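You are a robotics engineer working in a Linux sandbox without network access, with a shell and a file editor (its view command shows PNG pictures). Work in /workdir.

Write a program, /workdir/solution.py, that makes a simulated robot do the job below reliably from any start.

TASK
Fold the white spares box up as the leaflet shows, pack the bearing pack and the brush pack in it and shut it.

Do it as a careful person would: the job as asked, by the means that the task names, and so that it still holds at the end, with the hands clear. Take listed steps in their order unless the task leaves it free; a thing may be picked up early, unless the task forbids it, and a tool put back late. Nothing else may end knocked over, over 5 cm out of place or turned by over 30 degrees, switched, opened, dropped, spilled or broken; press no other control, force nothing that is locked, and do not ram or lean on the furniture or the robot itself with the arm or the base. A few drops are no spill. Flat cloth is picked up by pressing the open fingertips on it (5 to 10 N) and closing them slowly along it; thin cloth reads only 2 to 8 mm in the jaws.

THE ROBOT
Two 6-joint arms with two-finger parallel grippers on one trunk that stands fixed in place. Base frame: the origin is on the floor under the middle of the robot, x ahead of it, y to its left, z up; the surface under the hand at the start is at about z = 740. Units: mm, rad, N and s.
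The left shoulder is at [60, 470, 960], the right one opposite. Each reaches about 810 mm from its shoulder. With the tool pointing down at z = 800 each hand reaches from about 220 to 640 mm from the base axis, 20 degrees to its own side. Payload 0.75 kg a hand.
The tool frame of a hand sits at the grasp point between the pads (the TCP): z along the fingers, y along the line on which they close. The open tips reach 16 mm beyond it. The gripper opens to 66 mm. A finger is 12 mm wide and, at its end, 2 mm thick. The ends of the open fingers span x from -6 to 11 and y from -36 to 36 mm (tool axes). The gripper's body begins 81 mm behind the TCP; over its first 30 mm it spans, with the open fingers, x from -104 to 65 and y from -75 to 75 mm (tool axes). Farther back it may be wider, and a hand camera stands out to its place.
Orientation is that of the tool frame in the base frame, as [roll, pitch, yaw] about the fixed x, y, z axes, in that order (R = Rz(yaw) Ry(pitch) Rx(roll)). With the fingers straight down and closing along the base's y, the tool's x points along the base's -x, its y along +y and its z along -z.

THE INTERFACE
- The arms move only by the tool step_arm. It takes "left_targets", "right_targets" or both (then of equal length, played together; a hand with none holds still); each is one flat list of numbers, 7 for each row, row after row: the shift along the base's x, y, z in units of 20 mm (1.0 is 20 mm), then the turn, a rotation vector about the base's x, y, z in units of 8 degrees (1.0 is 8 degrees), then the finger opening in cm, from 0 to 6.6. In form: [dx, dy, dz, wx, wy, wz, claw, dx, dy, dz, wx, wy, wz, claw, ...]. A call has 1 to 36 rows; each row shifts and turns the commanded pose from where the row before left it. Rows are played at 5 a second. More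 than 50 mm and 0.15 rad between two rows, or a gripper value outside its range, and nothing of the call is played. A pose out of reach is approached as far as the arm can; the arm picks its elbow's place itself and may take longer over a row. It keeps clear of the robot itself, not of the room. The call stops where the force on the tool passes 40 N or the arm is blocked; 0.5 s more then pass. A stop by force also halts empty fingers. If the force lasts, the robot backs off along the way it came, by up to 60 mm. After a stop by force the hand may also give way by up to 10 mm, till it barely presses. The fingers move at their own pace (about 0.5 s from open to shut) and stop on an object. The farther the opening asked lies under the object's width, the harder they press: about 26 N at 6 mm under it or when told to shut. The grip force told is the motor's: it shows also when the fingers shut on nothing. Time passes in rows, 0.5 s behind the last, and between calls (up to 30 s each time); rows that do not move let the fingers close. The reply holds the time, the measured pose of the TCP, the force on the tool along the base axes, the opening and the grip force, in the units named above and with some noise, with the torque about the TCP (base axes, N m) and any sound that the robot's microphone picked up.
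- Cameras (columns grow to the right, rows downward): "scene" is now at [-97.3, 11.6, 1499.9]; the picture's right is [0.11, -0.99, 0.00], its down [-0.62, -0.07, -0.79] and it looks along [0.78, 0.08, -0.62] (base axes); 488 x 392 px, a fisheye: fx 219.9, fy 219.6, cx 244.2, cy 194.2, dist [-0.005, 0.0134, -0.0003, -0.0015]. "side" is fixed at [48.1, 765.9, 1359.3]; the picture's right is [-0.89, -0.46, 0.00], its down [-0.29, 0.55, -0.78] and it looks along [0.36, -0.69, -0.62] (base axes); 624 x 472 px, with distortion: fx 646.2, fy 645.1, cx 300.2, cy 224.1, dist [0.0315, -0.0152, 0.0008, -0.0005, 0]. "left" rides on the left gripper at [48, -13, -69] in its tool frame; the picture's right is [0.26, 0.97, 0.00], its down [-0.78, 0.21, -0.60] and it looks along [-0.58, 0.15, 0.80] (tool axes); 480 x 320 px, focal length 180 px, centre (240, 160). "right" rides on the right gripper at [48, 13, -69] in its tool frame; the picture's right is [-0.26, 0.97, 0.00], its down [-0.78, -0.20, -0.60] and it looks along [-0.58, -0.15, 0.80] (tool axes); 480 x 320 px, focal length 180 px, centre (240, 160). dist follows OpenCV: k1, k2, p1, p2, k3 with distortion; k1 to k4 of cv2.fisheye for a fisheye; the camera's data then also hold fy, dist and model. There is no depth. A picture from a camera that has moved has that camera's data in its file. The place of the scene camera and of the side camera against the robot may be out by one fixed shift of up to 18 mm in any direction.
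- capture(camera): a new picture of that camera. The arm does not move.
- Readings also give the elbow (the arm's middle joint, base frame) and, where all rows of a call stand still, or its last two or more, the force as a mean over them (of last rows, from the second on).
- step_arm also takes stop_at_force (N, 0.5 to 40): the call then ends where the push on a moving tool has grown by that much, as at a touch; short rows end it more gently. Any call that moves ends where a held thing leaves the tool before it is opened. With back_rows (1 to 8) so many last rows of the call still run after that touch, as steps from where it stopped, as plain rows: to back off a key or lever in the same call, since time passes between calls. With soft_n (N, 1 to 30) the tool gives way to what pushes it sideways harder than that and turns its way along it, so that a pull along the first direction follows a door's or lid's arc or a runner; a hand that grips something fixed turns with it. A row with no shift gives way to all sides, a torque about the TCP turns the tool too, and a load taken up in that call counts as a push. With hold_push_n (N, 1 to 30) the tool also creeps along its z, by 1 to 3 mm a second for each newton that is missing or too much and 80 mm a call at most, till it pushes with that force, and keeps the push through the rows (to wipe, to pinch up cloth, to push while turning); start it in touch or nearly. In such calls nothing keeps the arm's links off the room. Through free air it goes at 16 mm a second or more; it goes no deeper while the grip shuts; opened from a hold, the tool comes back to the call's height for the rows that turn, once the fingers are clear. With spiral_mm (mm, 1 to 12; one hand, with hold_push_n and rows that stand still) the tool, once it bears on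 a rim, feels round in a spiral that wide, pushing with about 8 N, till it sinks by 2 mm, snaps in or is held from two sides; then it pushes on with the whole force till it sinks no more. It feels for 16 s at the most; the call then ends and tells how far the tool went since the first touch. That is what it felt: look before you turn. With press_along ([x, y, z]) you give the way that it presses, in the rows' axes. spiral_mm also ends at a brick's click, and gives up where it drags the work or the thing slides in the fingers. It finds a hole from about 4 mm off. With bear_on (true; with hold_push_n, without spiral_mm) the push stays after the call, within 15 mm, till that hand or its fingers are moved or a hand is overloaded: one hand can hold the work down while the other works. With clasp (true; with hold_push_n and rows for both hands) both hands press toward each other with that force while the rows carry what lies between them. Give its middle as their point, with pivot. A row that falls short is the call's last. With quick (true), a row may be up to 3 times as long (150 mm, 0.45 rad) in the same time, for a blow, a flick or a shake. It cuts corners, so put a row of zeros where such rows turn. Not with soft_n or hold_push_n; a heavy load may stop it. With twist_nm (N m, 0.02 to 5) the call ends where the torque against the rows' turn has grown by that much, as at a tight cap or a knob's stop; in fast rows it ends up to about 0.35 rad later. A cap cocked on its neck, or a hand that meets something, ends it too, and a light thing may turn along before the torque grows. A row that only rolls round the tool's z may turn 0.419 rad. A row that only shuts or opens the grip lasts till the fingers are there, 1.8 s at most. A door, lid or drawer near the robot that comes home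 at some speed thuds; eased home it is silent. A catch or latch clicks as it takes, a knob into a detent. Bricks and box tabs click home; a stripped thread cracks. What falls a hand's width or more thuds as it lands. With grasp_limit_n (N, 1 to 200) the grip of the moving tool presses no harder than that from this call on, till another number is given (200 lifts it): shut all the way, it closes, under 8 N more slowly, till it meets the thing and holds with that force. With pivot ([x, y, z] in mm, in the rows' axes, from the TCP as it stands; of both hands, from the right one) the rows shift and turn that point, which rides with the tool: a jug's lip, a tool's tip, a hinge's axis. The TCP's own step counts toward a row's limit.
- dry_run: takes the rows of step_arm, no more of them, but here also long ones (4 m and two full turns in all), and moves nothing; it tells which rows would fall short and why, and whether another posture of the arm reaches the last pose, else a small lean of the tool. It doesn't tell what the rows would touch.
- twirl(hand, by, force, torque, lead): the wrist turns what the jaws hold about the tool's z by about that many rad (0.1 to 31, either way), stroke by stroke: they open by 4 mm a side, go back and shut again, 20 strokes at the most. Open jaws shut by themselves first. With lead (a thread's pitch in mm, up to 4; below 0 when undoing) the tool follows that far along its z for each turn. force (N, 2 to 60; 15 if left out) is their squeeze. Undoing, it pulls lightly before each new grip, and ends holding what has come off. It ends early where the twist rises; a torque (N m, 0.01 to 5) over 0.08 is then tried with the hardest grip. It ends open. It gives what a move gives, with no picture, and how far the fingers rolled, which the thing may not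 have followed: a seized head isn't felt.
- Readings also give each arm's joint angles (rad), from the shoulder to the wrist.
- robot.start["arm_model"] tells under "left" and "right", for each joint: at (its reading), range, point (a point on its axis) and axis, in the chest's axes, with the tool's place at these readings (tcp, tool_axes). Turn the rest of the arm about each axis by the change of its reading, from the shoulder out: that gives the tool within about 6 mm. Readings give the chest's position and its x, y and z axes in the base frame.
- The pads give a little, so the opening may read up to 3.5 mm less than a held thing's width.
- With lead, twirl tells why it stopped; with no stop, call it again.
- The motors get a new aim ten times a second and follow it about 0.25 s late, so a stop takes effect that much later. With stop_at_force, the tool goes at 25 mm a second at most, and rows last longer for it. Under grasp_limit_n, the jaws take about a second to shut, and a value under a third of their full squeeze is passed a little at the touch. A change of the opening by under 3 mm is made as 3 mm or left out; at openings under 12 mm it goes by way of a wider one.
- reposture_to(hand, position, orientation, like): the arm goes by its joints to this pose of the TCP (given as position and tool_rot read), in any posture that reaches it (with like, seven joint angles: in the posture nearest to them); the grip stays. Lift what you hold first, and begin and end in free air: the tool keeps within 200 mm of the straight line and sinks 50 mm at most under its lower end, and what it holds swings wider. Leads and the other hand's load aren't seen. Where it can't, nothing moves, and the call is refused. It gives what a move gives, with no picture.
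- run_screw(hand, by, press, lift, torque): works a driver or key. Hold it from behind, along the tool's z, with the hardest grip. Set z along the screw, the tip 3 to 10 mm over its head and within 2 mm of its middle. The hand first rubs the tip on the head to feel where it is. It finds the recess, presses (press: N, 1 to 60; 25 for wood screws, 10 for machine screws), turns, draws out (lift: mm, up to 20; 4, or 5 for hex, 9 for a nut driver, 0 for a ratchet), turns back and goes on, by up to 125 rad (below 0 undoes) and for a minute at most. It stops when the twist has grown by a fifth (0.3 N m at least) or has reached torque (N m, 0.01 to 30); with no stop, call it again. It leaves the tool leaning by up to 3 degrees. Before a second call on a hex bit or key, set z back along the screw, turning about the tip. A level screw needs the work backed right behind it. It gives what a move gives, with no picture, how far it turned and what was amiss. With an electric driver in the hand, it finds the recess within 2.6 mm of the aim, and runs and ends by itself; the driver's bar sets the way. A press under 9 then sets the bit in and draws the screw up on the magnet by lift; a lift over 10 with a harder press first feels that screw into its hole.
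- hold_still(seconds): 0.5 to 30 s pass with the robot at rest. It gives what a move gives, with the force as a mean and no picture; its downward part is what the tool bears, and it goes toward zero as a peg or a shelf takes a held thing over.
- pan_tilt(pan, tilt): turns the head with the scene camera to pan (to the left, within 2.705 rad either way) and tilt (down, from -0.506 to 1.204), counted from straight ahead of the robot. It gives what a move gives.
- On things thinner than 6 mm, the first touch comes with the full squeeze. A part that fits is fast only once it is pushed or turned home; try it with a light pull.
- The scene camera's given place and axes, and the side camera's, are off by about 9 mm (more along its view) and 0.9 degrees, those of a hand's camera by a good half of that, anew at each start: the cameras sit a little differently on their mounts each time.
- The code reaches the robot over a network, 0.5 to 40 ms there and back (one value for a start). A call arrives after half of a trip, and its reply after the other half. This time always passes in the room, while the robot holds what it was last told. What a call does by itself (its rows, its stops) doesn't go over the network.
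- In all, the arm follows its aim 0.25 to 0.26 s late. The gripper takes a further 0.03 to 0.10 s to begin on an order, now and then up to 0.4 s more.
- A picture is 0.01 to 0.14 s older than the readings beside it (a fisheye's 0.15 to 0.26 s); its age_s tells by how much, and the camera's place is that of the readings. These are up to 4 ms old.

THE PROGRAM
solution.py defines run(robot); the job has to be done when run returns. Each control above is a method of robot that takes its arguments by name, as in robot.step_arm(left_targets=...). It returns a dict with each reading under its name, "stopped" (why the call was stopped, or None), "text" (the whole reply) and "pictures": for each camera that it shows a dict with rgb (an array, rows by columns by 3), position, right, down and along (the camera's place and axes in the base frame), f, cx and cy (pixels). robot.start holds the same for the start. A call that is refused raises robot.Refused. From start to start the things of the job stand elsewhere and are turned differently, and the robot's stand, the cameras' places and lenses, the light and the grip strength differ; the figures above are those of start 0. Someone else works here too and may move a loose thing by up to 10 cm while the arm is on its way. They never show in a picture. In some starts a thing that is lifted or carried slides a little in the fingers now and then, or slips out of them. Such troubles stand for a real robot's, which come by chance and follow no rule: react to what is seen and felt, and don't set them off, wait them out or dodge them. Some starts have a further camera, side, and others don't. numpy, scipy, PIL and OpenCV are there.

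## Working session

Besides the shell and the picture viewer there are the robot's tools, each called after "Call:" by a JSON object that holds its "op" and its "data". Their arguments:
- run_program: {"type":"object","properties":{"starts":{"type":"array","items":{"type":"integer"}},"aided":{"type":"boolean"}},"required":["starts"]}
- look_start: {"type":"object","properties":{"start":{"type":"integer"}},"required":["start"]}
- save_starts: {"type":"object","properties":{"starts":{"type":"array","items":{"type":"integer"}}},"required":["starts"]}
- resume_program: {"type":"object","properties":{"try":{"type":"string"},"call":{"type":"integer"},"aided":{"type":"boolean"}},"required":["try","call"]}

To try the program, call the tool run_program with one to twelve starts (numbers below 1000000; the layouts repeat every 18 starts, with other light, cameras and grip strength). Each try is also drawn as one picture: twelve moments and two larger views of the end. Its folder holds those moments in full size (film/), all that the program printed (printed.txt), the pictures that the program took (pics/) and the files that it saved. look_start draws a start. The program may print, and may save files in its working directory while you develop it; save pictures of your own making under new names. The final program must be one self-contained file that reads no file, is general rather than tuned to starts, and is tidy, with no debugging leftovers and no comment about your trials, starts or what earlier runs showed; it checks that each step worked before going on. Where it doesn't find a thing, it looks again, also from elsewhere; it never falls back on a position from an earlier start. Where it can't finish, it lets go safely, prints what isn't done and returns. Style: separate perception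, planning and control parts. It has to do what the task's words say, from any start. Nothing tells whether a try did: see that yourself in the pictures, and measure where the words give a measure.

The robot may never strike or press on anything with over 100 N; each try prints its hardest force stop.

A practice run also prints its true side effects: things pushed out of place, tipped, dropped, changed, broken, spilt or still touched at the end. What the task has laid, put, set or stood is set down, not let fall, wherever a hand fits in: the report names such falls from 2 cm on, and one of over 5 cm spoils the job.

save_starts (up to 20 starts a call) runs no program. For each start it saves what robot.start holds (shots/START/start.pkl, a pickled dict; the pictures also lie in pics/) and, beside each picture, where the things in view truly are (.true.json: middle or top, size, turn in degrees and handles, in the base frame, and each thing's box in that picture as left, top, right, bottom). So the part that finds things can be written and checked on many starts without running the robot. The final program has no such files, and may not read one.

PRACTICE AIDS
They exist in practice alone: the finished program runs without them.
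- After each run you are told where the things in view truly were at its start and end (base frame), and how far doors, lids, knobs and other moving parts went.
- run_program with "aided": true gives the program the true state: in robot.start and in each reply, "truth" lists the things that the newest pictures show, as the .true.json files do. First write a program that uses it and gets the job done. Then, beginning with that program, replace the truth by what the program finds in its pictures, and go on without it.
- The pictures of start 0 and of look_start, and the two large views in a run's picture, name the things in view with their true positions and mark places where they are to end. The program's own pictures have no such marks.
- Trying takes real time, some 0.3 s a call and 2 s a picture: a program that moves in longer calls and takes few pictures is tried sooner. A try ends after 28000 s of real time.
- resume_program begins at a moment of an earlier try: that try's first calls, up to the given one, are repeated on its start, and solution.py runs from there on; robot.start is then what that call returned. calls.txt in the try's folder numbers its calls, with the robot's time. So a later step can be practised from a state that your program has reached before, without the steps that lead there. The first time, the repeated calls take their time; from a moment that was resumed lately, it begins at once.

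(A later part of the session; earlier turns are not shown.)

```bash
cd /workdir && cat dev/harness.py
```

```text
from clear import *
import pickle, time, os, json, traceback
SHORT={'left side':'L','right side':'R','left front ear':'LF','right front ear':'RF','left back ear':'LB','right back ear':'RB','front wall':'F','wall top':'T','inner wall':'I','back wall':'B','lid':'D','left lid wing':'LW','right lid wing':'RW','lid flap':'K'}
class Proxy:
    """counts and records calls"""
    def __init__(s,robot,n=0):
        s._r=robot; s.start=robot.start; s.Refused=robot.Refused; s.n=n; s.rec=[]; s.pics=[]; s.th={}; s.tag=''; s.f=open('log.txt' if not isinstance(robot,Fake) else '/dev/null','w'); s.last=robot.start; s.upd(robot.start)
    def upd(s,r):
        for t in r.get('truth') or []: s.th[t['name'].replace('white spares box ','')]=dict(t,n=s.n)
    def log(s,*a): print(f'#{s.n}',*a,file=s.f,flush=True)
    def state(s):
        b=s.th.get('white spares box',{})
        return f"box {b.get('centre')} yaw {b.get('yaw')} tilt {b.get('tilt')} | "+' '.join(f"{SHORT.get(n,n)}={t['now']:.0f}" for n,t in s.th.items() if 'now' in t and abs(t['now'])>0.5)
    def __getattr__(s,name):
        def call(**k):
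            r=getattr(s._r,name)(**k); s.n+=1; s.upd(r)
            if isinstance(s._r,Fake): pass
            elif name=='capture': s.pics.append((s.tag,k['camera'],dict(r,n=s.n,reading={a:b for a,b in s.last.items() if a not in('pictures','truth')})))
            elif name!='dry_run':
                s.last=r; s.rec.append((s.n,name,k,{a:b for a,b in r.items() if a not in('pictures','truth')}))
                extra=[l for l in r['text'].split('\n') if not l.startswith(('clock','left_','right_','chest','head','left joints','right joints'))]
                extra=[l for l in extra if not l.startswith('stops so far')]
                if extra: s.log('   !!',*extra)
            return r
        return call
    def dump(s):
        pickle.dump(s.pics,open('pics.pkl','wb')); pickle.dump(s.rec,open('rec.pkl','wb'))
DOWN=np.diag([-1.,1,-1])
class Exp:
    def __init__(s,robot,resume=None):
        s.r=Proxy(robot)
        if resume:
            run,name=resume; d=pickle.load(open(glob.glob(f'/workdir/runs/{run}*/ck_{name}.pkl')[0],'rb'))
            s.hands=Hands.__new__(Hands); s.hands.robot=s.r; s.hands.arms=d['arms']; s.box=d['box']; s.r.n=d['n']; s.r.th=d['th']; s.extra=d['extra']
        else:
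            s.hands=Hands(s.r); s.extra={}
        s.log=s.r.log; s.data=[]; s.dry=isinstance(robot,Fake); s.ang={k:t['now'] for k,t in s.r.th.items() if 'now' in t}
        if s.dry: s.log=print; s.r.f=open('/dev/null','w'); s.cap=s.ck=s.finish=s.track=lambda *a,**k:None
        for a in s.hands.arms.values():
            a.__dict__.setdefault('squeeze',0)
            if 'sag' not in s.extra: a.aim=a.command_for(a.goal,a.drive,a.push)
        s.extra['sag']=1
    def set(s,**k): s.ang.update({LONG[n]:v for n,v in k.items()})
    def ck(s,name):
        s.r.hold_still(seconds=0.5)
        pickle.dump(dict(arms=s.hands.arms,box=s.box,n=s.r.n,th=s.r.th,extra=s.extra),open(f'ck_{name}.pkl','wb')); s.log('CHECKPOINT',name,'call',s.r.n)
    def view(s,cam): return View(s.r.capture(camera=cam)['pictures'][cam])
    def cap(s,*cams,tag=''):
        s.r.tag=tag
        for c in cams:
            s.r.capture(camera=c)
            s.r.pics[-1][2]['dev']=dict(box=s.box.copy(),cal={h:s.hands[h].calibration.copy() for h in SIDES},q={h:s.hands[h].q.copy() for h in SIDES})
        s.log('   >>',tag,s.r.state())
    def W(s,tip,along,across,grip=None,push=None,off=0,**k):
        if 'lean' in k: k['lean']=s.box[:3,:3]@np.array(k['lean'],float)
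        return Waypoint(s.box@tip_pose(tip,along,np.array(across,float))@make_pose(position=(0,-off,0)),grip,None if push is None else s.box[:3,:3]@np.array(push,float),**k)
    def go(s,tag='',free=True,quiet=False,opt=None,**paths):
        c=clearance(s.hands,paths,s.box,s.ang if s.dry else {k:t['now'] for k,t in s.r.th.items() if 'now' in t})
        if c: s.log('   CLEAR',tag,c)
        if s.dry:
            for h,p in paths.items():
                a=s.hands[h]; a.goal,a.grip,a.push,a.drive=s.hands.steps(a,p)[-1]; a.q=a.goal; a.width=a.grip
            return True
        ok=s.hands.move(free=free,options=opt,**paths)
        if not quiet: s.rep(tag,paths)
        for h in paths:
            a=s.hands[h]; s.data.append((s.r.n,tag,h,free,a.goal.copy(),a.q.copy(),a.drive.copy(),a.push.copy(),a.aim.copy(),a.force.copy()))
        if not ok and not (opt or {}).get('stop_at_force'): raise Failure('stopped at '+tag)
        return ok
    def rep(s,tag,hs):
        o=tag+':'; Ti=inverse(s.box)
        for h in hs:
            a=s.hands[h]; tip=apply(Ti,tip_of(a.pose))
            tip0=tip; tip=tip
            o+=f" {h[0]} tip{tip} lag{tip-apply(Ti,tip_of(a.target))} F{Ti[:3,:3]@a.force} w{a.width:.1f}/{a.squeeze:.0f}N"
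        s.log(o,'|',s.r.state().split('|')[1])
    def finish(s): s.r.dump(); pickle.dump(s.data,open('data.pkl','wb'))
    def track(s):
        b=s.truebox(); 
        if 'tb0' not in s.extra: s.extra['tb0']=b; s.extra['box0']=s.box.copy()
        s.box=s.extra['box0']@inverse(s.extra['tb0'])@b
    def truebox(s):
        th=s.r.th; P={'left side':(-81.5,0),'right side':(81.5,0),'front wall':(0,-81.5),'back wall':(0,81.5),'white spares box':(0,0)}
        n=max(th[k].get('n',0) for k in P if k in th); ks=[k for k in P if k in th and th[k].get('n',0)==n]
        if n<s.r.n-1 or len(ks)<3:
            s.r.capture(camera='scene'); s.r.pics.pop(); n=s.r.n; ks=[k for k in P if k in th and th[k].get('n',0)==n]
        A=np.array([P[k] for k in ks]); B=np.array([th[k].get('pivot',th[k]['centre'])[:2] for k in ks])
        if len(ks)<2: b=th['white spares box']; return flat_pose(b['centre'][0],b['centre'][1],np.radians(b['yaw']),740)
        a=A-A.mean(0); b=B-B.mean(0); yaw=np.arctan2((a[:,0]*b[:,1]-a[:,1]*b[:,0]).sum(),(a*b).sum())
        return flat_pose(*(B.mean(0)-turn(Z*yaw)[:2,:2]@A.mean(0)),yaw,740)
    def quickcal(s):
        H=s.hands; park={h:Waypoint(make_pose(DOWN,(300,400 if h=='left' else -400,1000)),66,by_joints=True) for h in SIDES}
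        s.r.pan_tilt(pan=0.15,tilt=0.85); H.move(**park)
        s.box,sc=find_blank(s.view('scene')); sight=[]; cal={h:H[h].calibration for h in SIDES}
        pts=edge_samples(OUTLINE,10)[0]; pts=np.c_[pts,np.zeros(len(pts))]
        for h in SIDES:
            a=H[h]
            for k,(z,tilt,sw,roll) in enumerate([(1000,0,0,None),(900,10,0,None),(860,30,20,-60),(860,30,-20,-10),(850,5,15,40),(850,35,0,80),(830,10,-15,10)]):
                best=(0,None)
                for x in range(320,520,30):
                    for y in range(-150,330,30):
                        head=np.arctan2(y-SHOULDERS[h][1],x-60); sg=1 if h=='left' else -1
                        R=turn(Z*head)@turn(-Y*np.radians(tilt))@turn(X*np.radians(sw*sg))@turn(Z*(-head if roll is None else np.radians(roll*sg)))@DOWN
                        P=make_pose(R,(x,y,z)); q=a.joints_for(P)
                        if q is None or q[2]<0.75 or abs(q[4])<0.4 or x-200*R[0,2]<290: continue
                        l=apply(inverse(P@CAMERA_MOUNTS[h])@s.box,pts); uv=l[:,:2]/np.maximum(l[:,2:],1)*180
                        n=(((abs(uv[:,0])<230)&(uv[:,1]>-150)&(uv[:,1]<-20))|((abs(uv[:,0])<60)&(abs(uv[:,1])<150))).sum()
                        if n>best[0]: best=(n,P)
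                H.move(**{h:Waypoint(best[1],by_joints=True)})
                v=s.view(h); cam=true_camera_pose(h,a.q,a.calibration); box=s.box
                if k==0: v.pose=cam; box,sc=find_blank(v)
                f=fit_camera_to_blank(v,inverse(box)@cam,15 if k==0 else 10 if k<3 else 5)
                if f is None: s.log('nofit',h,k); continue
                sight.append((h,a.q.copy(),*f)); s.box,cal,res=calibrate(sight,s.box,cal)
                for hh in SIDES: H[hh].calibration=cal[hh]
            H.move(**{h:park[h]})
        s.log('cal res',res,'box',s.box[:3,3],np.degrees(yaw_of(s.box)).round(2))
        for h in SIDES: s.log(h,cal[h][:6]*1000,cal[h][6:9],cal[h][9:12]*1000,cal[h][12:])
def experiment(resume=None):
    def deco(fn):
        def run(robot):
            e=Exp(robot,resume)
            try: fn(e)
            except Failure as f: e.log('FAILURE',f); e.cap('side','left','right',tag='fail')
            except Exception: e.log(traceback.format_exc()[-600:])
            e.finish()
        return run
    return deco

HINGE={'L':(-81.5,0,0,56),'R':(81.5,0,180,56),'I':(0,-143.4,90,54.6),'K':(0,290,-90,48),'LW':(-77,230,0,47.5),'RW':(77,230,180,47.5)}
class Hinge:
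    """frame: x inward, z up"""
    def __init__(s,e,name,shift=0,flip=1):
        u,v,a,s.r=HINGE[name]; s.e=e; s.T=flat_pose(u,v,np.radians(a),0)@make_pose(position=(0,shift,0)); s.flip=flip
    def W(s,x,z,th,off,grip=None,side=0,push=None,**k):
        """off>0: (x,z) is the inner finger's pad end; off<0: the outer's"""
        t=np.radians(th); R=turn(X*np.radians(side))@turn(Y*t)
        P=s.e.box@s.T@tip_pose([x,0,z],R@-Z,R@X*s.flip)@make_pose(position=(0,-off*s.flip,0))
        return Waypoint(P,grip,None if push is None else (s.e.box@s.T)[:3,:3]@np.array(push,float),**k)
def pinch_roll(e,h,H,top=42,z0=4.5,tag=''):
    G=lambda t,p,free=False,**k:e.go(tag+t,free=free,**{h:p},**k)
    w=min(66,H.r+10); A=lambda th,z=0,w=w,**k:H.W(6.5,z0+z,th,w/2,**k)
    G('h1',A(-2.4,80,grip=w,by_joints=True),True,quiet=True); G('h2',A(-2.4,20),True,quiet=True); G('h3',A(-2.4,7),True,quiet=True)
    G('press',[A(-2.4,rows=2),A(-2.4,push=[0,0,-18],rows=2)])
    G('close',[A(-2.4,w=w-4,grip=w-13,rows=1),A(-2.4,w=w-4,rows=3)],opt=dict(grasp_limit_n=8))
    G('roll',A(top,w=w-8,rows=10))
    G('back',[A(top-10,grip=66,w=66,rows=4),A(0,w=66,rows=5)])
def arc(H,a0,a1,dip=17,z0=2.0,bias=3,th=0,side=0,step=8,grip=66):
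    out=[]
    for a in np.linspace(a0,a1,int(abs(a1-a0)/step)+2):
        t=np.radians(a)
        if a<=90: x,z=-H.r*np.cos(t)-1.5*np.sin(t)+bias*np.cos(t),max(H.r*np.sin(t)-dip,1)
        else: r=H.r-dip; x,z=-r*np.cos(t)-1.5*np.sin(t),r*np.sin(t)-1.5*np.cos(t)
        out.append(H.W(x,z+z0+1.5,th,-grip/2,side=side,speed=8))
    return out
def hold(e,h,p,along,across,force=16,grip=0,z0=5):
    W=e.W; p=np.array(p,float); k=dict(quiet=True)
    e.go('hover-hold',**{h:W(p+[0,0,100],along,across,grip,by_joints=True)},**k); e.go('',**{h:W(p+[0,0,22],along,across)},**k); e.go('',**{h:W(p+[0,0,10],along,across)},**k)
    e.go('hold',free=False,**{h:[W(p+[0,0,z0],along,across),W(p+[0,0,z0],along,across,push=[0,0,-force])]})
def lift(e,h,dz=100,grip=None):
    P=e.hands[h].target; e.go('',quiet=True,**{h:[Waypoint(push=[0,0,0]),Waypoint(nudged(P,np.array([0,0,dz,0,0,0.])),grip)]})
def park(e,h):
    e.go('',quiet=True,**{h:Waypoint(make_pose(DOWN,(300,400 if h=='left' else -400,1000)),by_joints=True)})
def slide(e,h,x,y,yaw,at=(0,40),force=18):
    S=lambda z,**k:e.W([*at,z],[0,0,-1],[1,0,0],**k); g=lambda t,p,**k:e.go(t,**{h:p},**k)
    g('h',S(80,by_joints=True,grip=66),quiet=True); g('h',S(20),quiet=True); g('h',S(9),quiet=True)
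    g('press',S(4.5,push=[0,0,-force],rows=3),free=False)
    d=np.array([x,y,0])-e.box[:3,3]*[1,1,0]
    e.box=flat_pose(x,y,np.radians(yaw),e.box[2,3])
    p=S(4.5,speed=8); p.push=unit(d)*force*0.4-Z*force; p.lean=d-Z*np.linalg.norm(d)*0.5
    g('slide',p,free=False); lift(e,h,80)
    e.track(); e.log(e.box[:3,3],np.degrees(yaw_of(e.box)),e.r.state())
def side_up(e,name,top=134):
    sg=1 if name=='L' else -1
    H=Hinge(e,name,55*sg)
    pinch_roll(e,'left',H)
    G=lambda t,p,**k:e.go(t,free=False,left=p,**k)
    G('unload',H.W(-59,4,0,-33,push=[0,0,0]),quiet=True)
    G('over',arc(H,20,60,side=-8*sg)+arc(H,60,top,side=-15*sg)); e.r.hold_still(seconds=8)
    G('rel',arc(H,top,70,bias=-6,side=-15*sg)); lift(e,'left',80)
def carry(e,h,x,y,yaw,u=-81.5,v=40):
    S=lambda z,du=0,**k:e.W([u+du,v,z],[0,0,-1],[1,0,0],**k); g=lambda t,p,**k:e.go(t,**{h:p},**k); d=np.sign(u)*4
    g('h',S(110,d,by_joints=True,grip=45),quiet=True); g('h',S(30,d),quiet=True)
    g('grip',[S(30,grip=0),S(30,rows=3)],opt=dict(grasp_limit_n=200),free=False)
    e.box=flat_pose(x,y,np.radians(yaw),e.box[2,3])
    g('carry',S(31,speed=10),free=False); g('open',S(30,d,grip=45,rows=3)); lift(e,h,80)
    e.track(); e.log(e.box[:3,3],np.degrees(yaw_of(e.box)),e.r.state())
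def ear(e,h,su,sv,lean=12,w=33):
    al=[0,-sv*np.tan(np.radians(lean)),-1]
    def P(x1,x2,y,z=35,**k): return e.W([su*(81.5-(x1+x2)/2),sv*(78.3-y),z],al,[1,0,0],x2-x1,**k)
    g=lambda t,p,**k:e.go(t,**{h:p},**k)
    g('h',P(-30,-28,-38,110,by_joints=True),quiet=True); g('h',P(-30,-28,-38),quiet=True)
    g('push',[P(-30,0,-36,speed=6),P(-30,20,-25,speed=6),P(-30,34,-5,speed=6),P(-30,36,20,speed=6),P(-30,36,45,speed=6)],free=False)
    g('pinch',P(-3.5,w-3.5,48,rows=5),free=False); e.r.hold_still(seconds=8)
    g('rel',[P(-30,36,45,rows=4),P(-30,36,-22,speed=12)],free=False); lift(e,h,80)
def SH(e,name,v=55): sg=1 if name=='L' else -1; return Hinge(e,name,v*sg,sg),sg
def over(e,name,top=134,lean=15):
    H,sg=SH(e,name,62); G=lambda t,p,**k:e.go(t,left=p,**k)
    G('h1',H.W(-64,90,0,-33,66,side=-lean*sg,by_joints=True),quiet=True); G('h2',H.W(-64,10,0,-33,side=-lean*sg),quiet=True)
    G('over',arc(H,20,top,side=-lean*sg),free=False); e.r.hold_still(seconds=8)
    G('rel',arc(H,top,70,bias=-6,side=-lean*sg),free=False); lift(e,'left',80); e.set(**{name:80})
def insist(e,h,tag='insist',tol=1.5):
    if not e.dry: e.hands[h].settle_aim(0.8); e.hands.close_in([h],tol); e.rep(tag,[h])
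def over(e,name,top=134,lean=15,a0=20):
    H,sg=SH(e,name,62); G=lambda t,p,**k:e.go(t,left=p,**k)
    G('h1',H.W(-64,90,0,-33,66,side=-lean*sg,by_joints=True),quiet=True); G('h2',H.W(-64,10,0,-33,side=-lean*sg),quiet=True)
    G('over',arc(H,a0,top,side=-lean*sg),free=False); insist(e,'left'); e.r.hold_still(seconds=8)
    G('rel',arc(H,top,70,bias=-6,side=-lean*sg),free=False); lift(e,'left',80); e.set(**{name:80})
def movepack(e,name,x,y,yaw=0):
    t=e.r.th[name]; g=lambda t,p,**k:e.go(t,right=p,**k)
    def P(c,a,z,**k): a=np.radians(a); return Waypoint(tip_pose([c[0],c[1],740+z],[0,0,-1],np.array([-np.sin(a),np.cos(a),0])),**k)
    c,a=t['centre'],t['yaw']
    g('h',P(c,a,100,grip=66,by_joints=True),quiet=True); g('h',P(c,a,35),quiet=True); g('down',P(c,a,8))
    g('grip',[P(c,a,8,grip=0),P(c,a,8,rows=3)],free=False,opt=dict(grasp_limit_n=200)); g('up',P(c,a,60)); g('to',P((x,y),yaw,40),quiet=True); g('put',P((x,y),yaw,7,speed=10),free=False)
    g('open',Waypoint(grip=66,rows=2),free=False,quiet=True); lift(e,'right')
def flapW(e,name,ang,pt,indir,flip,**k):
    """tool pinching panel `name` at flat point pt, pointing along flat direction indir"""
    T=e.box@panel_poses({LONG[a]:b for a,b in ang.items()})[LONG[name]]
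    return Waypoint(T@tip_pose([*pt,1.45],[*indir,0],Z*flip),**k)
def ear(e,h,su,sv,top=150,flip=1,S=87,r=40):
    sn='L' if su<0 else 'R'; n=sn+('F' if sv<0 else 'B'); g=lambda t,p,**k:e.go(t,**{h:p},**k)
    P=lambda a,up=0,**k:flapW(e,n,{sn:S,n:a},(su*(115+up),sv*(78.3+r)),(-su,0),flip,**k)
    g('h',P(0,80,grip=36,by_joints=True),quiet=True); g('h',P(0),quiet=True)
    g('grip',[P(0,grip=0),P(0,rows=3)],free=False,opt=dict(grasp_limit_n=200))
    for a0,a1 in ((0,50),(50,100),(100,top)):
        g(f'turn{a1}',[P(a) for a in np.linspace(a0,a1,8)[1:]],free=False)
        if not e.dry: e.log('   Tz',e.r.last[h+'_wrist_torque'],'dq',(e.hands[h].q-e.hands[h].goal)*1000)
    e.r.hold_still(seconds=8)
    g('back',[P(a) for a in np.linspace(top,92,8)[1:]],free=False)
    g('open',P(92,grip=24,rows=3),free=False); g('up',P(92,70)); e.set(**{n:90})
HINGE['O']=(0,0,90,0)
def chain(F,T,I,r=40):
    p=apply(panel_poses({'front wall':F,'wall top':T,'inner wall':I})['inner wall'],[0,-143.4-r,0]); return p[1],p[2]
def pinch_roll(e,h,H,top=42,z0=4.5,tag='',wait=0):
    G=lambda t,p,free=False,**k:e.go(tag+t,free=free,**{h:p},**k)
    w=min(66,H.r+10); A=lambda th,z=0,w=w,**k:H.W(6.5,z0+z,th,w/2,**k)
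    G('h1',A(-2.4,80,grip=w,by_joints=True),True,quiet=True); G('h2',A(-2.4,20),True,quiet=True); G('h3',A(-2.4,7),True,quiet=True)
    G('press',[A(-2.4,rows=2),A(-2.4,push=[0,0,-18],rows=2)])
    G('close',[A(-2.4,w=w-4,grip=w-13,rows=1),A(-2.4,w=w-4,rows=3)],opt=dict(grasp_limit_n=8))
    G('roll',A(top,w=w-4-top/10,rows=10))
    if wait: e.r.hold_still(seconds=wait)
    G('back',[A(top-10,grip=66,w=66,rows=4),A(0,w=66,rows=5)])
def two(e,inner,outer,flip=1,u=0,**k):
    """both pads' ends given in the box's (v,z) plane; inner is the +v one"""
    a,b=np.array(inner,float),np.array(outer,float); d=a-b; w=np.linalg.norm(d); th=-np.degrees(np.arctan2(d[1],d[0]))
    return Hinge(e,'O',-u,flip).W(a[0],a[1]+2.5,th,w/2,w,**k)
def clamp(e,h,u=-81.5,v=45,lean=25,force=12,flip=1):
    al=[0,-np.tan(np.radians(lean)),-1]
    S=lambda z,du=0,**k:e.W(np.array([u+du,v,28])-np.array(al)*(z-28),al,[flip,0,0],**k); g=lambda t,p,**k:e.go(t,**{h:p},**k); d=np.sign(u)*4
    g('h',S(110,d,by_joints=True,grip=45),quiet=True); g('h',S(60,d),quiet=True); g('h',S(28,d),quiet=True)
    g('grip',[S(28,grip=0),S(28,rows=3)],opt=dict(grasp_limit_n=200),free=False,quiet=True)
    g('press',S(28,push=[0,0,-force],rows=2),free=False)
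def unclamp(e,h):
    e.go('',quiet=True,free=False,**{h:[Waypoint(push=[0,0,0]),Waypoint(grip=40,rows=3)]}); lift(e,h,80)
def front_up(e):
    O=Hinge(e,'O',0,1); G=lambda t,p,free=False,**k:e.go(t,free=free,right=p,**k)
    Q=lambda v,z,th,**k:O.W(v,z+1.5,th,-33,66,speed=8,**k); k=dict(quiet=True)
    G('h',Q(-215,90,-45,by_joints=True),True,**k); G('h',Q(-215,30,-45),True,**k); G('h',Q(-210,10,-45),True,**k); G('h',Q(-200,6,-45),True,**k)
    G('up',[Q(-165,5,-45),Q(-150,12,-45),Q(-138,22,-45),Q(-122,36,-42),Q(-102,44,-38),Q(-84,45,-33)]); e.r.hold_still(seconds=5)
    G('r1',[Q(-102,44,-33),Q(-130,45,-33)],**k); G('r2',Q(-175,115,-33),True)
def onwall(F,T,I,d):
    return apply(panel_poses({'front wall':F,'wall top':T,'inner wall':I})['inner wall'],[0,-143.4-d,0])[1:]
def carry2(e,h,x,y,yaw,at=(0,-78.2),z=30,along=(0,0,-1),across=(0,1,0)):
    al=unit(along); p=np.array([*at,z]); S=lambda s,**k:e.W(p-al*s,al,across,**k); g=lambda t,p,**k:e.go(t,**{h:p},**k)
    g('h',S(80,by_joints=True,grip=45),quiet=True); g('h',S(0),quiet=True)
    g('grip',[S(0,grip=0),S(0,rows=3)],opt=dict(grasp_limit_n=200),free=False)
    e.box=flat_pose(x,y,np.radians(yaw),e.box[2,3])
    g('carry',S(0,speed=10),free=False); g('open',S(0,grip=45,rows=3)); lift(e,h,80)
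    e.track(); e.log(e.box[:3,3],np.degrees(yaw_of(e.box)),e.r.state())
def over2(e,h,H,name,top=165,th=0,side=0,a0=20,wait=8):
    G=lambda t,p,**k:e.go(t,**{h:p},**k); k=dict(th=th,side=side)
    G('h1',H.W(-H.r-8,90,th,-33,66,side=side,by_joints=True),quiet=True); G('h2',H.W(-H.r-8,10,th,-33,side=side),quiet=True)
    G('over',arc(H,a0,90,**k),free=False); G('over',arc(H,90,140,**k),free=False); G('over',arc(H,140,top,**k),free=False); insist(e,h); e.r.hold_still(seconds=wait)
    G('rel',arc(H,top,80,bias=-6,**k),free=False); lift(e,h,80); e.set(**{name:90})
def putpack(e,name,v,half):
    if not e.dry: e.r.capture(camera='scene'); e.r.pics.pop()
    t=e.r.th[name]; g=lambda t,p,**k:e.go(t,right=p,**k)
    def P(c,a,z,**k): a=np.radians(a); return Waypoint(tip_pose([c[0],c[1],740+z],[0,0,-1],np.array([-np.sin(a),np.cos(a),0])),**k)
    c,a=t['centre'],t['yaw']; B=lambda z,**k:e.W([0,v,z],[0,0,-1],[0,1,0],**k)
    g('h',P(c,a,110,grip=66,by_joints=True),quiet=True); g('h',P(c,a,35),quiet=True); g('down',P(c,a,7))
    g('grip',[P(c,a,7,grip=0),P(c,a,7,rows=3)],free=False,opt=dict(grasp_limit_n=200)); g('up',P(c,a,95)); g('to',B(95),quiet=True); g('in',B(30)); g('put',B(9,speed=8),free=False)
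    g('open',Waypoint(grip=2*half+7,rows=2),free=False); lift(e,'right',100)
def lidpt(B,D,s=138):
    return apply(panel_poses({'back wall':B,'lid':D})['lid'],[0,136.5+s,0])
def lidW(e,B,D,flip=1,s=138,gap=0,**k):
    b=np.radians(B+D); el=np.radians(np.interp(B+D,[33,90,130],[20,40,60])); n=np.array([0,np.sin(b),-np.cos(b)])
    al=-np.array([0,np.cos(el),np.sin(el)]); corner=6*np.sqrt(max(0,1-(al@n)**2))
    return e.W(lidpt(B,D,s)+n*(gap+corner),al,[flip,0,0],**k)
def lidW(e,B,D,flip=1,s=138,gap=0,**k):
    b=np.radians(B+D); el=np.radians(np.interp(B+D,[33,90,130],[22,40,50])); n=np.array([0,np.sin(b),-np.cos(b)])
    al=-np.array([0,np.cos(el),np.sin(el)]); corner=6*np.sqrt(max(0,1-(al@n)**2))
    return e.W(lidpt(B,D,s)+n*(gap+corner),al,[flip,0,0],**k)
def ear2(e,h,su,sv,a0,top=158,flip=1,S=89,r=40):
    sn='L' if su<0 else 'R'; n=sn+('F' if sv<0 else 'B'); g=lambda t,p,**k:e.go(t,**{h:p},**k)
    P=lambda a,up=0,**k:flapW(e,n,{sn:S,n:a},(su*(115+up),sv*(78.3+r)),(-su,0),flip,**k)
    g('h',P(a0,80,grip=30,by_joints=True),quiet=True); g('h',P(a0),quiet=True)
    g('grip',[P(a0,grip=0),P(a0,rows=3)],free=False,opt=dict(grasp_limit_n=200))
    g(f'turn',[P(a) for a in np.linspace(a0,top,12)[1:]],free=False)
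    e.r.hold_still(seconds=8)
    g('back',[P(a) for a in np.linspace(top,97,8)[1:]],free=False)
    g('open',P(97,grip=24,rows=3),free=False); g('up',P(97,70)); e.set(**{n:95})
def over2(e,h,H,name,top=165,th=0,side=0,a0=20,wait=8):
    G=lambda t,p,**k:e.go(t,**{h:p},**k); k=dict(th=th,side=side)
    G('h1',H.W(-H.r-8,90,th,-33,66,side=side,by_joints=True),quiet=True); G('h2',H.W(-H.r-8,10,th,-33,side=side),quiet=True)
    G('over',arc(H,a0,top,**k),free=False); insist(e,h); e.r.hold_still(seconds=wait)
    G('rel',arc(H,top,0.6*top-10,bias=-6,**k),free=False); lift(e,h,80); e.set(**{name:0.6*top})
def flappt(B,D,K,r,out=0):
    return apply(panel_poses({'back wall':B,'lid':D,'lid flap':K})['lid flap'],[0,290+r,-out])
```

```bash
cd /workdir && cat src/a_geometry.py src/a_model.py src/c_control.py
```

```text
"""Folds the white spares box, packs the bearing pack and the brush pack in it and shuts it.

Units are mm, rad and N; names that end in _deg and the box's fold angles are in degrees.
The box frame has its origin on the table under the middle of the box's floor, with x toward
the box's right side, y toward its lid and z up.
"""
import itertools

import cv2
import numpy as np
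from scipy.ndimage import map_coordinates
from scipy.optimize import least_squares
from scipy.spatial.transform import Rotation

SIDES = ("left", "right")
X, Y, Z = np.eye(3)


class Failure(Exception):
    """A step of the job that could not be done."""


# ------------------------------------------------------------------------------------------------
# Geometry and arm kinematics
# ------------------------------------------------------------------------------------------------

def unit(vector):
    vector = np.asarray(vector, float)
    return vector / np.linalg.norm(vector)


def turn(rotvec):
    return cv2.Rodrigues(np.asarray(rotvec, float))[0]


def rotvec_of(matrix):
    return Rotation.from_matrix(matrix).as_rotvec()


def wrap(angle):
    return (angle + np.pi) % (2 * np.pi) - np.pi


def make_pose(rotation=np.eye(3), position=(0, 0, 0)):
    pose = np.eye(4)
    pose[:3, :3], pose[:3, 3] = rotation, position
    return pose


def inverse(pose):
    return make_pose(pose[:3, :3].T, -pose[:3, :3].T @ pose[:3, 3])


def apply(pose, points):
    return np.asarray(points, float) @ pose[:3, :3].T + pose[:3, 3]


def nudged(pose, step):
    """The pose shifted by step[:3] and turned about its own origin by the vector step[3:]."""
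    return make_pose(turn(step[3:]) @ pose[:3, :3], pose[:3, 3] + step[:3])


def step_between(start, end):
    return np.r_[end[:3, 3] - start[:3, 3], rotvec_of(end[:3, :3] @ start[:3, :3].T)]


def flat_pose(x, y, yaw, z):
    return make_pose(turn(Z * yaw), (x, y, z))


def yaw_of(pose):
    return np.arctan2(pose[1, 0], pose[0, 0])


SHOULDERS = {"left": np.array([60.0, 470.0, 960.0]), "right": np.array([60.0, -470.0, 960.0])}
JOINT_SIGNS = {"left": np.array([-1, 1, 1, -1, 1, -1]), "right": np.ones(6)}
JOINT_LOW = np.array([-3.054, -1.815, 0.035, -3.054, -1.832, -3.054])
JOINT_HIGH = np.array([3.054, 1.221, 3.106, 3.054, 2.199, 3.054])
UPPER_ARM, FOREARM, HAND_LENGTH = np.array([60.0, 0.0, 300.0]), 300.0, 199.8
TOOL_AXES = np.array([[0.0, 0.0, 1.0], [0.0, 1.0, 0.0], [-1.0, 0.0, 0.0]])
TIP_REACH = 16.0


def arm_chain(side, q):
    """The tool's pose, and each joint's axis and a point on it."""
    shoulder = SHOULDERS[side]
    waist = turn(Z * q[0])
    elbow = shoulder + waist @ turn(Y * q[1]) @ UPPER_ARM
    forearm = waist @ turn(Y * (q[1] + q[2] - np.pi / 2))
    wrist = elbow + forearm[:, 0] * FOREARM
    rolled = forearm @ turn(X * q[3])
    tool = rolled @ turn(Y * q[4]) @ turn(X * q[5]) @ TOOL_AXES
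    axes = np.array([Z, waist[:, 1], waist[:, 1], forearm[:, 0], rolled[:, 1], tool[:, 2]])
    points = np.array([shoulder, shoulder, elbow, wrist, wrist, wrist])
    return make_pose(tool, wrist + tool[:, 2] * HAND_LENGTH), axes, points


def tool_pose(side, q):
    return arm_chain(side, q)[0]


def joint_angles(side, pose, like=None):
    """Inverse kinematics with the elbow up; None where the wrist is out of reach."""
    wrist = pose[:3, 3] - pose[:3, 2] * HAND_LENGTH - SHOULDERS[side]
    upper, out, far = np.linalg.norm(UPPER_ARM), np.hypot(*wrist[:2]), np.linalg.norm(wrist)
    cosine = (upper ** 2 + far ** 2 - FOREARM ** 2) / (2 * upper * far)
    if abs(cosine) > 1:
        return None
    heading = np.arctan2(wrist[1], wrist[0])
    rise = np.arctan2(wrist[2], out) + np.arccos(cosine)
    lean = np.pi / 2 - rise - np.arctan2(UPPER_ARM[0], UPPER_ARM[2])
    dip = -np.arctan2(wrist[2] - upper * np.sin(rise), out - upper * np.cos(rise))
    rest = (turn(Z * heading) @ turn(Y * dip)).T @ pose[:3, :3] @ TOOL_AXES.T
    q = np.array([heading, lean, dip - lean + np.pi / 2, np.arctan2(rest[1, 0], -rest[2, 0]),
                  np.arccos(np.clip(rest[0, 0], -1, 1)), np.arctan2(rest[0, 1], rest[0, 2])])
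    if like is not None:
        flipped = np.r_[q[:3], wrap(q[3] + np.pi), -q[4], wrap(q[5] + np.pi)]
        if np.abs(flipped - like).sum() < np.abs(q - like).sum():
            return flipped
    return q


def tip_pose(tip, along, across):
    """The tool's pose with the fingertips at tip, the fingers along one way and closing across."""
    along = unit(along)
    across = unit(across - along * np.dot(across, along))
    rotation = np.column_stack([np.cross(across, along), across, along])
    return make_pose(rotation, np.asarray(tip, float) - TIP_REACH * along)


def tip_of(pose):
    return pose[:3, 3] + TIP_REACH * pose[:3, 2]


# ------------------------------------------------------------------------------------------------
# Models of the box and of the hands
# ------------------------------------------------------------------------------------------------

TABLE_Z, BOARD = 740.0, 2.9


def mirrored(half):
    return half + [(-x, y) for x, y in half[::-1]]


class Panel:
    """One panel of the blank: its outline when flat, and the crease that joins it to its parent."""

    def __init__(self, parent, hinge, outward, outline, flip=(1, 1)):
        self.parent = parent
        self.hinge = np.r_[np.multiply(hinge, flip), BOARD / 2]
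        self.outward = np.r_[np.multiply(outward, flip), 0.0]
        self.axis = np.cross(self.outward, Z)
        self.outline = np.multiply(outline, flip, dtype=float)[::flip[0] * flip[1]]
        self.depth = ((self.outline - self.hinge[:2]) @ self.outward[:2]).max()


def blank_panels():
    """All panels, parents first. Outlines run counter-clockwise as seen from the inside."""
    panels = {"floor": Panel(None, (0, 0), (1, 0), mirrored([(81.5, -81.6), (81.5, 81.6)]))}
    for name, hinge, outward, parent, half in (
            ("front wall", -81.6, -1, "floor", [(83, -136.7), (83, -81.6)]),
            ("wall top", -136.7, -1, "front wall", [(79.5, -143.4), (79.5, -136.7)]),
            ("inner wall", -143.4, -1, "wall top", [(76.5, -198), (79.5, -143.4)]),
            ("back wall", 81.6, 1, "floor", [(82, 81.6), (82, 136.5)]),
            ("lid", 136.5, 1, "back wall", [(77, 136.5), (77, 290)]),
            ("lid flap", 290, 1, "lid", [(73.5, 290), (61.5, 338)])):
        panels[name] = Panel(parent, (0, hinge), (0, outward), mirrored(half))
    for side, x in (("left", -1), ("right", 1)):
        panels[f"{side} side"] = Panel(
            "floor", (81.5, 0), (1, 0), [(81.5, -79.5), (137.5, -79.5), (137.5, 79.5), (81.5, 79.5)], (x, 1))
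        panels[f"{side} lid wing"] = Panel(
            "lid", (77, 214), (1, 0),
            [(77, 143), (90, 149), (100, 158), (112, 175), (124.5, 196), (124.5, 266), (77, 285)], (x, 1))
        for end, y in (("front", -1), ("back", 1)):
            panels[f"{side} {end} ear"] = Panel(
                f"{side} side", (110, 78.3), (0, 1),
                [(85, 78.3), (135.5, 78.3), (135.5, 119), (125.5, 139), (85, 139)], (x, y))
    return panels


PANELS = blank_panels()


def panel_poses(angles):
    """For each panel, the motion in the box frame that takes it from flat to these fold angles."""
    poses = {None: np.eye(4)}
    for name, panel in PANELS.items():
        rotation = turn(panel.axis * np.radians(angles.get(name, 0.0)))
        poses[name] = poses[panel.parent] @ make_pose(rotation, panel.hinge - rotation @ panel.hinge)
    return poses


def outside_outline(outline, points):
    """How far flat points lie outside a convex outline; negative inside."""
    edges = np.roll(outline, -1, 0) - outline
    normals = np.c_[edges[:, 1], -edges[:, 0]] / np.linalg.norm(edges, axis=1)[:, None]
    return (points[..., :2] @ normals.T - (outline * normals).sum(1)).max(-1)


def hand_blocks(side, opening):
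    """Blocks that enclose a hand, as (low corner, high corner) in the tool frame."""
    camera = -13 if side == "left" else 13
    blocks = [((-20, -77, 90), (28, 77, 116)), ((20, camera - 14, 83), (64, camera + 14, 112)),
              ((-42, -24, 100), (24, 24, 152)), ((-118, -26, 114), (-42, 26, 156)),
              ((-32, -32, 152), (32, 32, 235))]
    for low, high in ((0, 8), (8, 18), (18, 32), (32, 50), (50, 90)):
        middle = (low + high) / 2
        wide, inner, outer = 6 + 0.33 * middle, opening / 2 + 0.085 * middle, opening / 2 + 2 + min(middle / 2, 25)
        blocks += [((-wide, inner, low), (wide, outer, high)), ((-wide, -outer, low), (wide, -inner, high))]
    return np.sort(np.array(blocks, float) * [1, 1, -1] + [0, 0, TIP_REACH], axis=1)


def outside_blocks(blocks, points):
    """The distance from each point to the nearest block; negative inside."""
    beyond = np.maximum(blocks[:, 0] - points[..., None, :], points[..., None, :] - blocks[:, 1])
    return (np.linalg.norm(np.maximum(beyond, 0), axis=-1) + np.minimum(beyond.max(-1), 0)).min(-1)


def block_points(blocks):
    shares = np.array(list(itertools.product((0, 0.5, 1), repeat=3)))
    return (blocks[:, None, 0] + shares * (blocks[:, None, 1] - blocks[:, None, 0])).reshape(-1, 3)


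# ------------------------------------------------------------------------------------------------
# Control: soft arms with joint friction, moved along paths of true tool poses
# ------------------------------------------------------------------------------------------------

FRICTION_BAND = np.array([2.5, 20.5, 9.0, 3.0, 5.0, 3.0]) / 1000      # how far a joint trails
JOINT_STIFFNESS = np.array([165.0, 200.0, 350.0, 57.0, 130.0, 10.0]) * 1000     # N mm per rad
ELBOW_LOAD, WRIST_LOAD, HAND_MOMENT = 8.7, 6.4, 490.0      # weight that the motors don't make up for
MAX_ROWS, ROW_SHIFT, ROW_TURN = 36, 48.0, 0.145


class Arm:
    """One arm: its readings, its calibration and the pose that it is believed to be told."""

    def __init__(self, side, reply):
        self.side = side
        self.calibration = np.zeros(len(CALIBRATION_SPREAD))
        self.read(reply)
        self.grip = min(self.width, 66.0)
        self.restart()

    def read(self, reply):
        side = self.side
        rough = np.array(reply[side + "_joint angles"])[[0, 1, 3, 4, 5, 6]] * JOINT_SIGNS[side]
        rotation = Rotation.from_euler("xyz", reply[side + "_tool_rot"]).as_matrix()
        fine = joint_angles(side, make_pose(rotation, reply[side + "_position"]), rough)
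        self.q = fine if fine is not None and np.abs(fine - rough).max() < 0.03 else rough
        self.width = reply[side + "_width"]
        self.squeeze = reply[side + "_finger_force"]
        self.force = np.array(reply[side + "_force"])

    @property
    def pose(self):
        return true_tool_pose(self.side, self.q, self.calibration)

    @property
    def target(self):
        return true_tool_pose(self.side, self.goal, self.calibration)

    def joints_for(self, pose, like=None):
        """The readings at which the tool truly has this pose; None where there are none."""
        shifted = make_pose(pose[:3, :3], pose[:3, 3] - self.calibration[12:15])
        q = joint_angles(self.side, shifted, like)
        if q is None:
            return None
        q = q - self.calibration[:6]
        return q if (q > JOINT_LOW).all() and (q < JOINT_HIGH).all() else None

    def command_for(self, q, drive, push):
        """The pose to command so that the joints come to q and the fingertips push as asked."""
        pose, axes, points = arm_chain(self.side, q)
        torque = np.cross(axes, tip_of(pose) - points) @ push
        levers = ELBOW_LOAD * (points[2] - np.vstack([points[:2], [points[2]] * 4])) \
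            + WRIST_LOAD * (points[3] - points) + HAND_MOMENT * pose[:3, 2]
        torque += np.cross(axes, levers) @ Z
        return tool_pose(self.side, q + FRICTION_BAND * drive + torque / JOINT_STIFFNESS)

    def drive_along(self, q, direction):
        """Which way each joint has to overcome its friction to shift the tool along direction."""
        pose, axes, points = arm_chain(self.side, q)
        jacobian = np.vstack([np.cross(axes, pose[:3, 3] - points).T, axes.T])
        return np.clip(np.linalg.lstsq(jacobian, np.r_[5 * unit(direction), 0, 0, 0], rcond=1e-5)[0] / 0.002, -1, 1)

    def rows_to(self, q, grip, push, drive):
        """Advances the goal by one step and gives the row that commands it."""
        self.goal, self.grip, self.push, self.drive = q, grip, push, drive
        aim = self.command_for(q, self.drive, push)
        step, self.aim = step_between(self.aim, aim), aim
        return np.r_[step[:3] / 20, step[3:] / np.radians(8), grip / 10]

    def settle_aim(self, share):
        """Corrects the believed command by what the readings show in free air."""
        seen = self.command_for(self.q, self.drive, self.push)
        self.aim = nudged(self.aim, share * step_between(self.aim, seen))

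    def restart(self):
        """Takes up the readings as the goal, as after a call that was cut short."""
        self.goal, self.drive, self.push = self.q.copy(), np.zeros(6), np.zeros(3)
        self.aim = self.command_for(self.q, self.drive, self.push)


class Waypoint:
    """A true tool pose, with the opening and the push to have there; None keeps what was."""

    def __init__(self, pose=None, grip=None, push=None, speed=30.0, by_joints=False, rows=1, lean=None):
        self.pose, self.grip, self.push, self.lean = pose, grip, push, lean
        self.speed, self.by_joints, self.rows = speed, by_joints, rows


class Hands:
    """Plays waypoints on both arms."""

    def __init__(self, robot):
        self.robot = robot
        self.arms = {side: Arm(side, robot.start) for side in SIDES}
        self.heard = ""

    def __getitem__(self, side):
        return self.arms[side]

    def move(self, free=True, options=None, **paths):
        """Moves the named hands through their waypoints together; tells if all rows were played."""
        steps = {side: self.steps(self.arms[side], path) for side, path in paths.items()}
        count = max(len(track) for track in steps.values())
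        rows = {side: [] for side in steps}
        for index in range(count):
            new = {side: self.arms[side].rows_to(*track[min(index, len(track) - 1)])
                   for side, track in steps.items()}
            parts = max(int(max(np.linalg.norm(row[:3]) * 20 / ROW_SHIFT,
                                np.linalg.norm(row[3:6]) * np.radians(8) / ROW_TURN)) + 1
                        for row in new.values())
            for side, row in new.items():
                rows[side] += [np.r_[row[:6] / parts, row[6]]] * parts
        done = self.play(rows, options or {})
        for side in paths:
            if not done:
                self.arms[side].restart()
            elif free is True or (free and side in free):
                self.arms[side].settle_aim(0.6)
        return done

    def play(self, rows, options):
        self.heard = ""
        for first in range(0, max(map(len, rows.values())), MAX_ROWS):
            reply = self.robot.step_arm(**options, **{
                side + "_targets": np.ravel(track[first:first + MAX_ROWS]).tolist()
                for side, track in rows.items()})
            for arm in self.arms.values():
                arm.read(reply)
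            self.heard += reply["text"]
            if reply["stopped"] or "out of reach" in reply["text"]:
                return False
        return True

    @staticmethod
    def steps(arm, path):
        """One (joints, opening, push) for each row along the waypoints."""
        q, grip, push, drive = arm.goal, arm.grip, arm.push, arm.drive
        steps = []
        for point in path if isinstance(path, list) else [path]:
            start = true_tool_pose(arm.side, q, arm.calibration)
            end = start if point.pose is None else point.pose
            step = step_between(start, end)
            first_grip, grip = grip, grip if point.grip is None else point.grip
            first_push, push = push, push if point.push is None else np.asarray(point.push, float)
            first, last = q, arm.joints_for(end, None if point.by_joints else q)
            if last is None:
                raise Failure(f"the {arm.side} hand can't reach {end[:3, 3].round()}")
            swing = np.abs(last - first).max() if point.by_joints else np.linalg.norm(step[3:])
            count = int(np.ceil(max(point.rows, np.linalg.norm(step[:3]) / point.speed, swing / 0.12)))
            first_drive = drive
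            for share in np.arange(1, count + 1) / count:
                before = q
                if point.by_joints:
                    q = first + share * (last - first)
                else:
                    q = arm.joints_for(nudged(start, share * step), q)
                if q is None:
                    raise Failure(f"the {arm.side} hand can't get to {end[:3, 3].round()}")
                if point.lean is None:
                    drive = np.clip(drive + (q - before) / 0.002, -1, 1)
                else:
                    drive = first_drive + share * (arm.drive_along(last, point.lean) - first_drive)
                steps.append((q, first_grip + share * (grip - first_grip), first_push + share * (push - first_push), drive))
        return steps

    def close_in(self, sides, tolerance=1.5, tries=3):
        """Repeats the last free goal until the readings agree with it."""
        for _ in range(tries):
            late = {}
            for side in sides:
                arm = self.arms[side]
                if np.linalg.norm(tip_of(arm.pose) - tip_of(arm.target)) > tolerance:
                    before = arm.drive
                    arm.drive = np.clip(before + (arm.goal - arm.q) / 0.002, -1, 1)
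                    late[side] = Waypoint()
            if not late:
                return
            self.move(**late)
```

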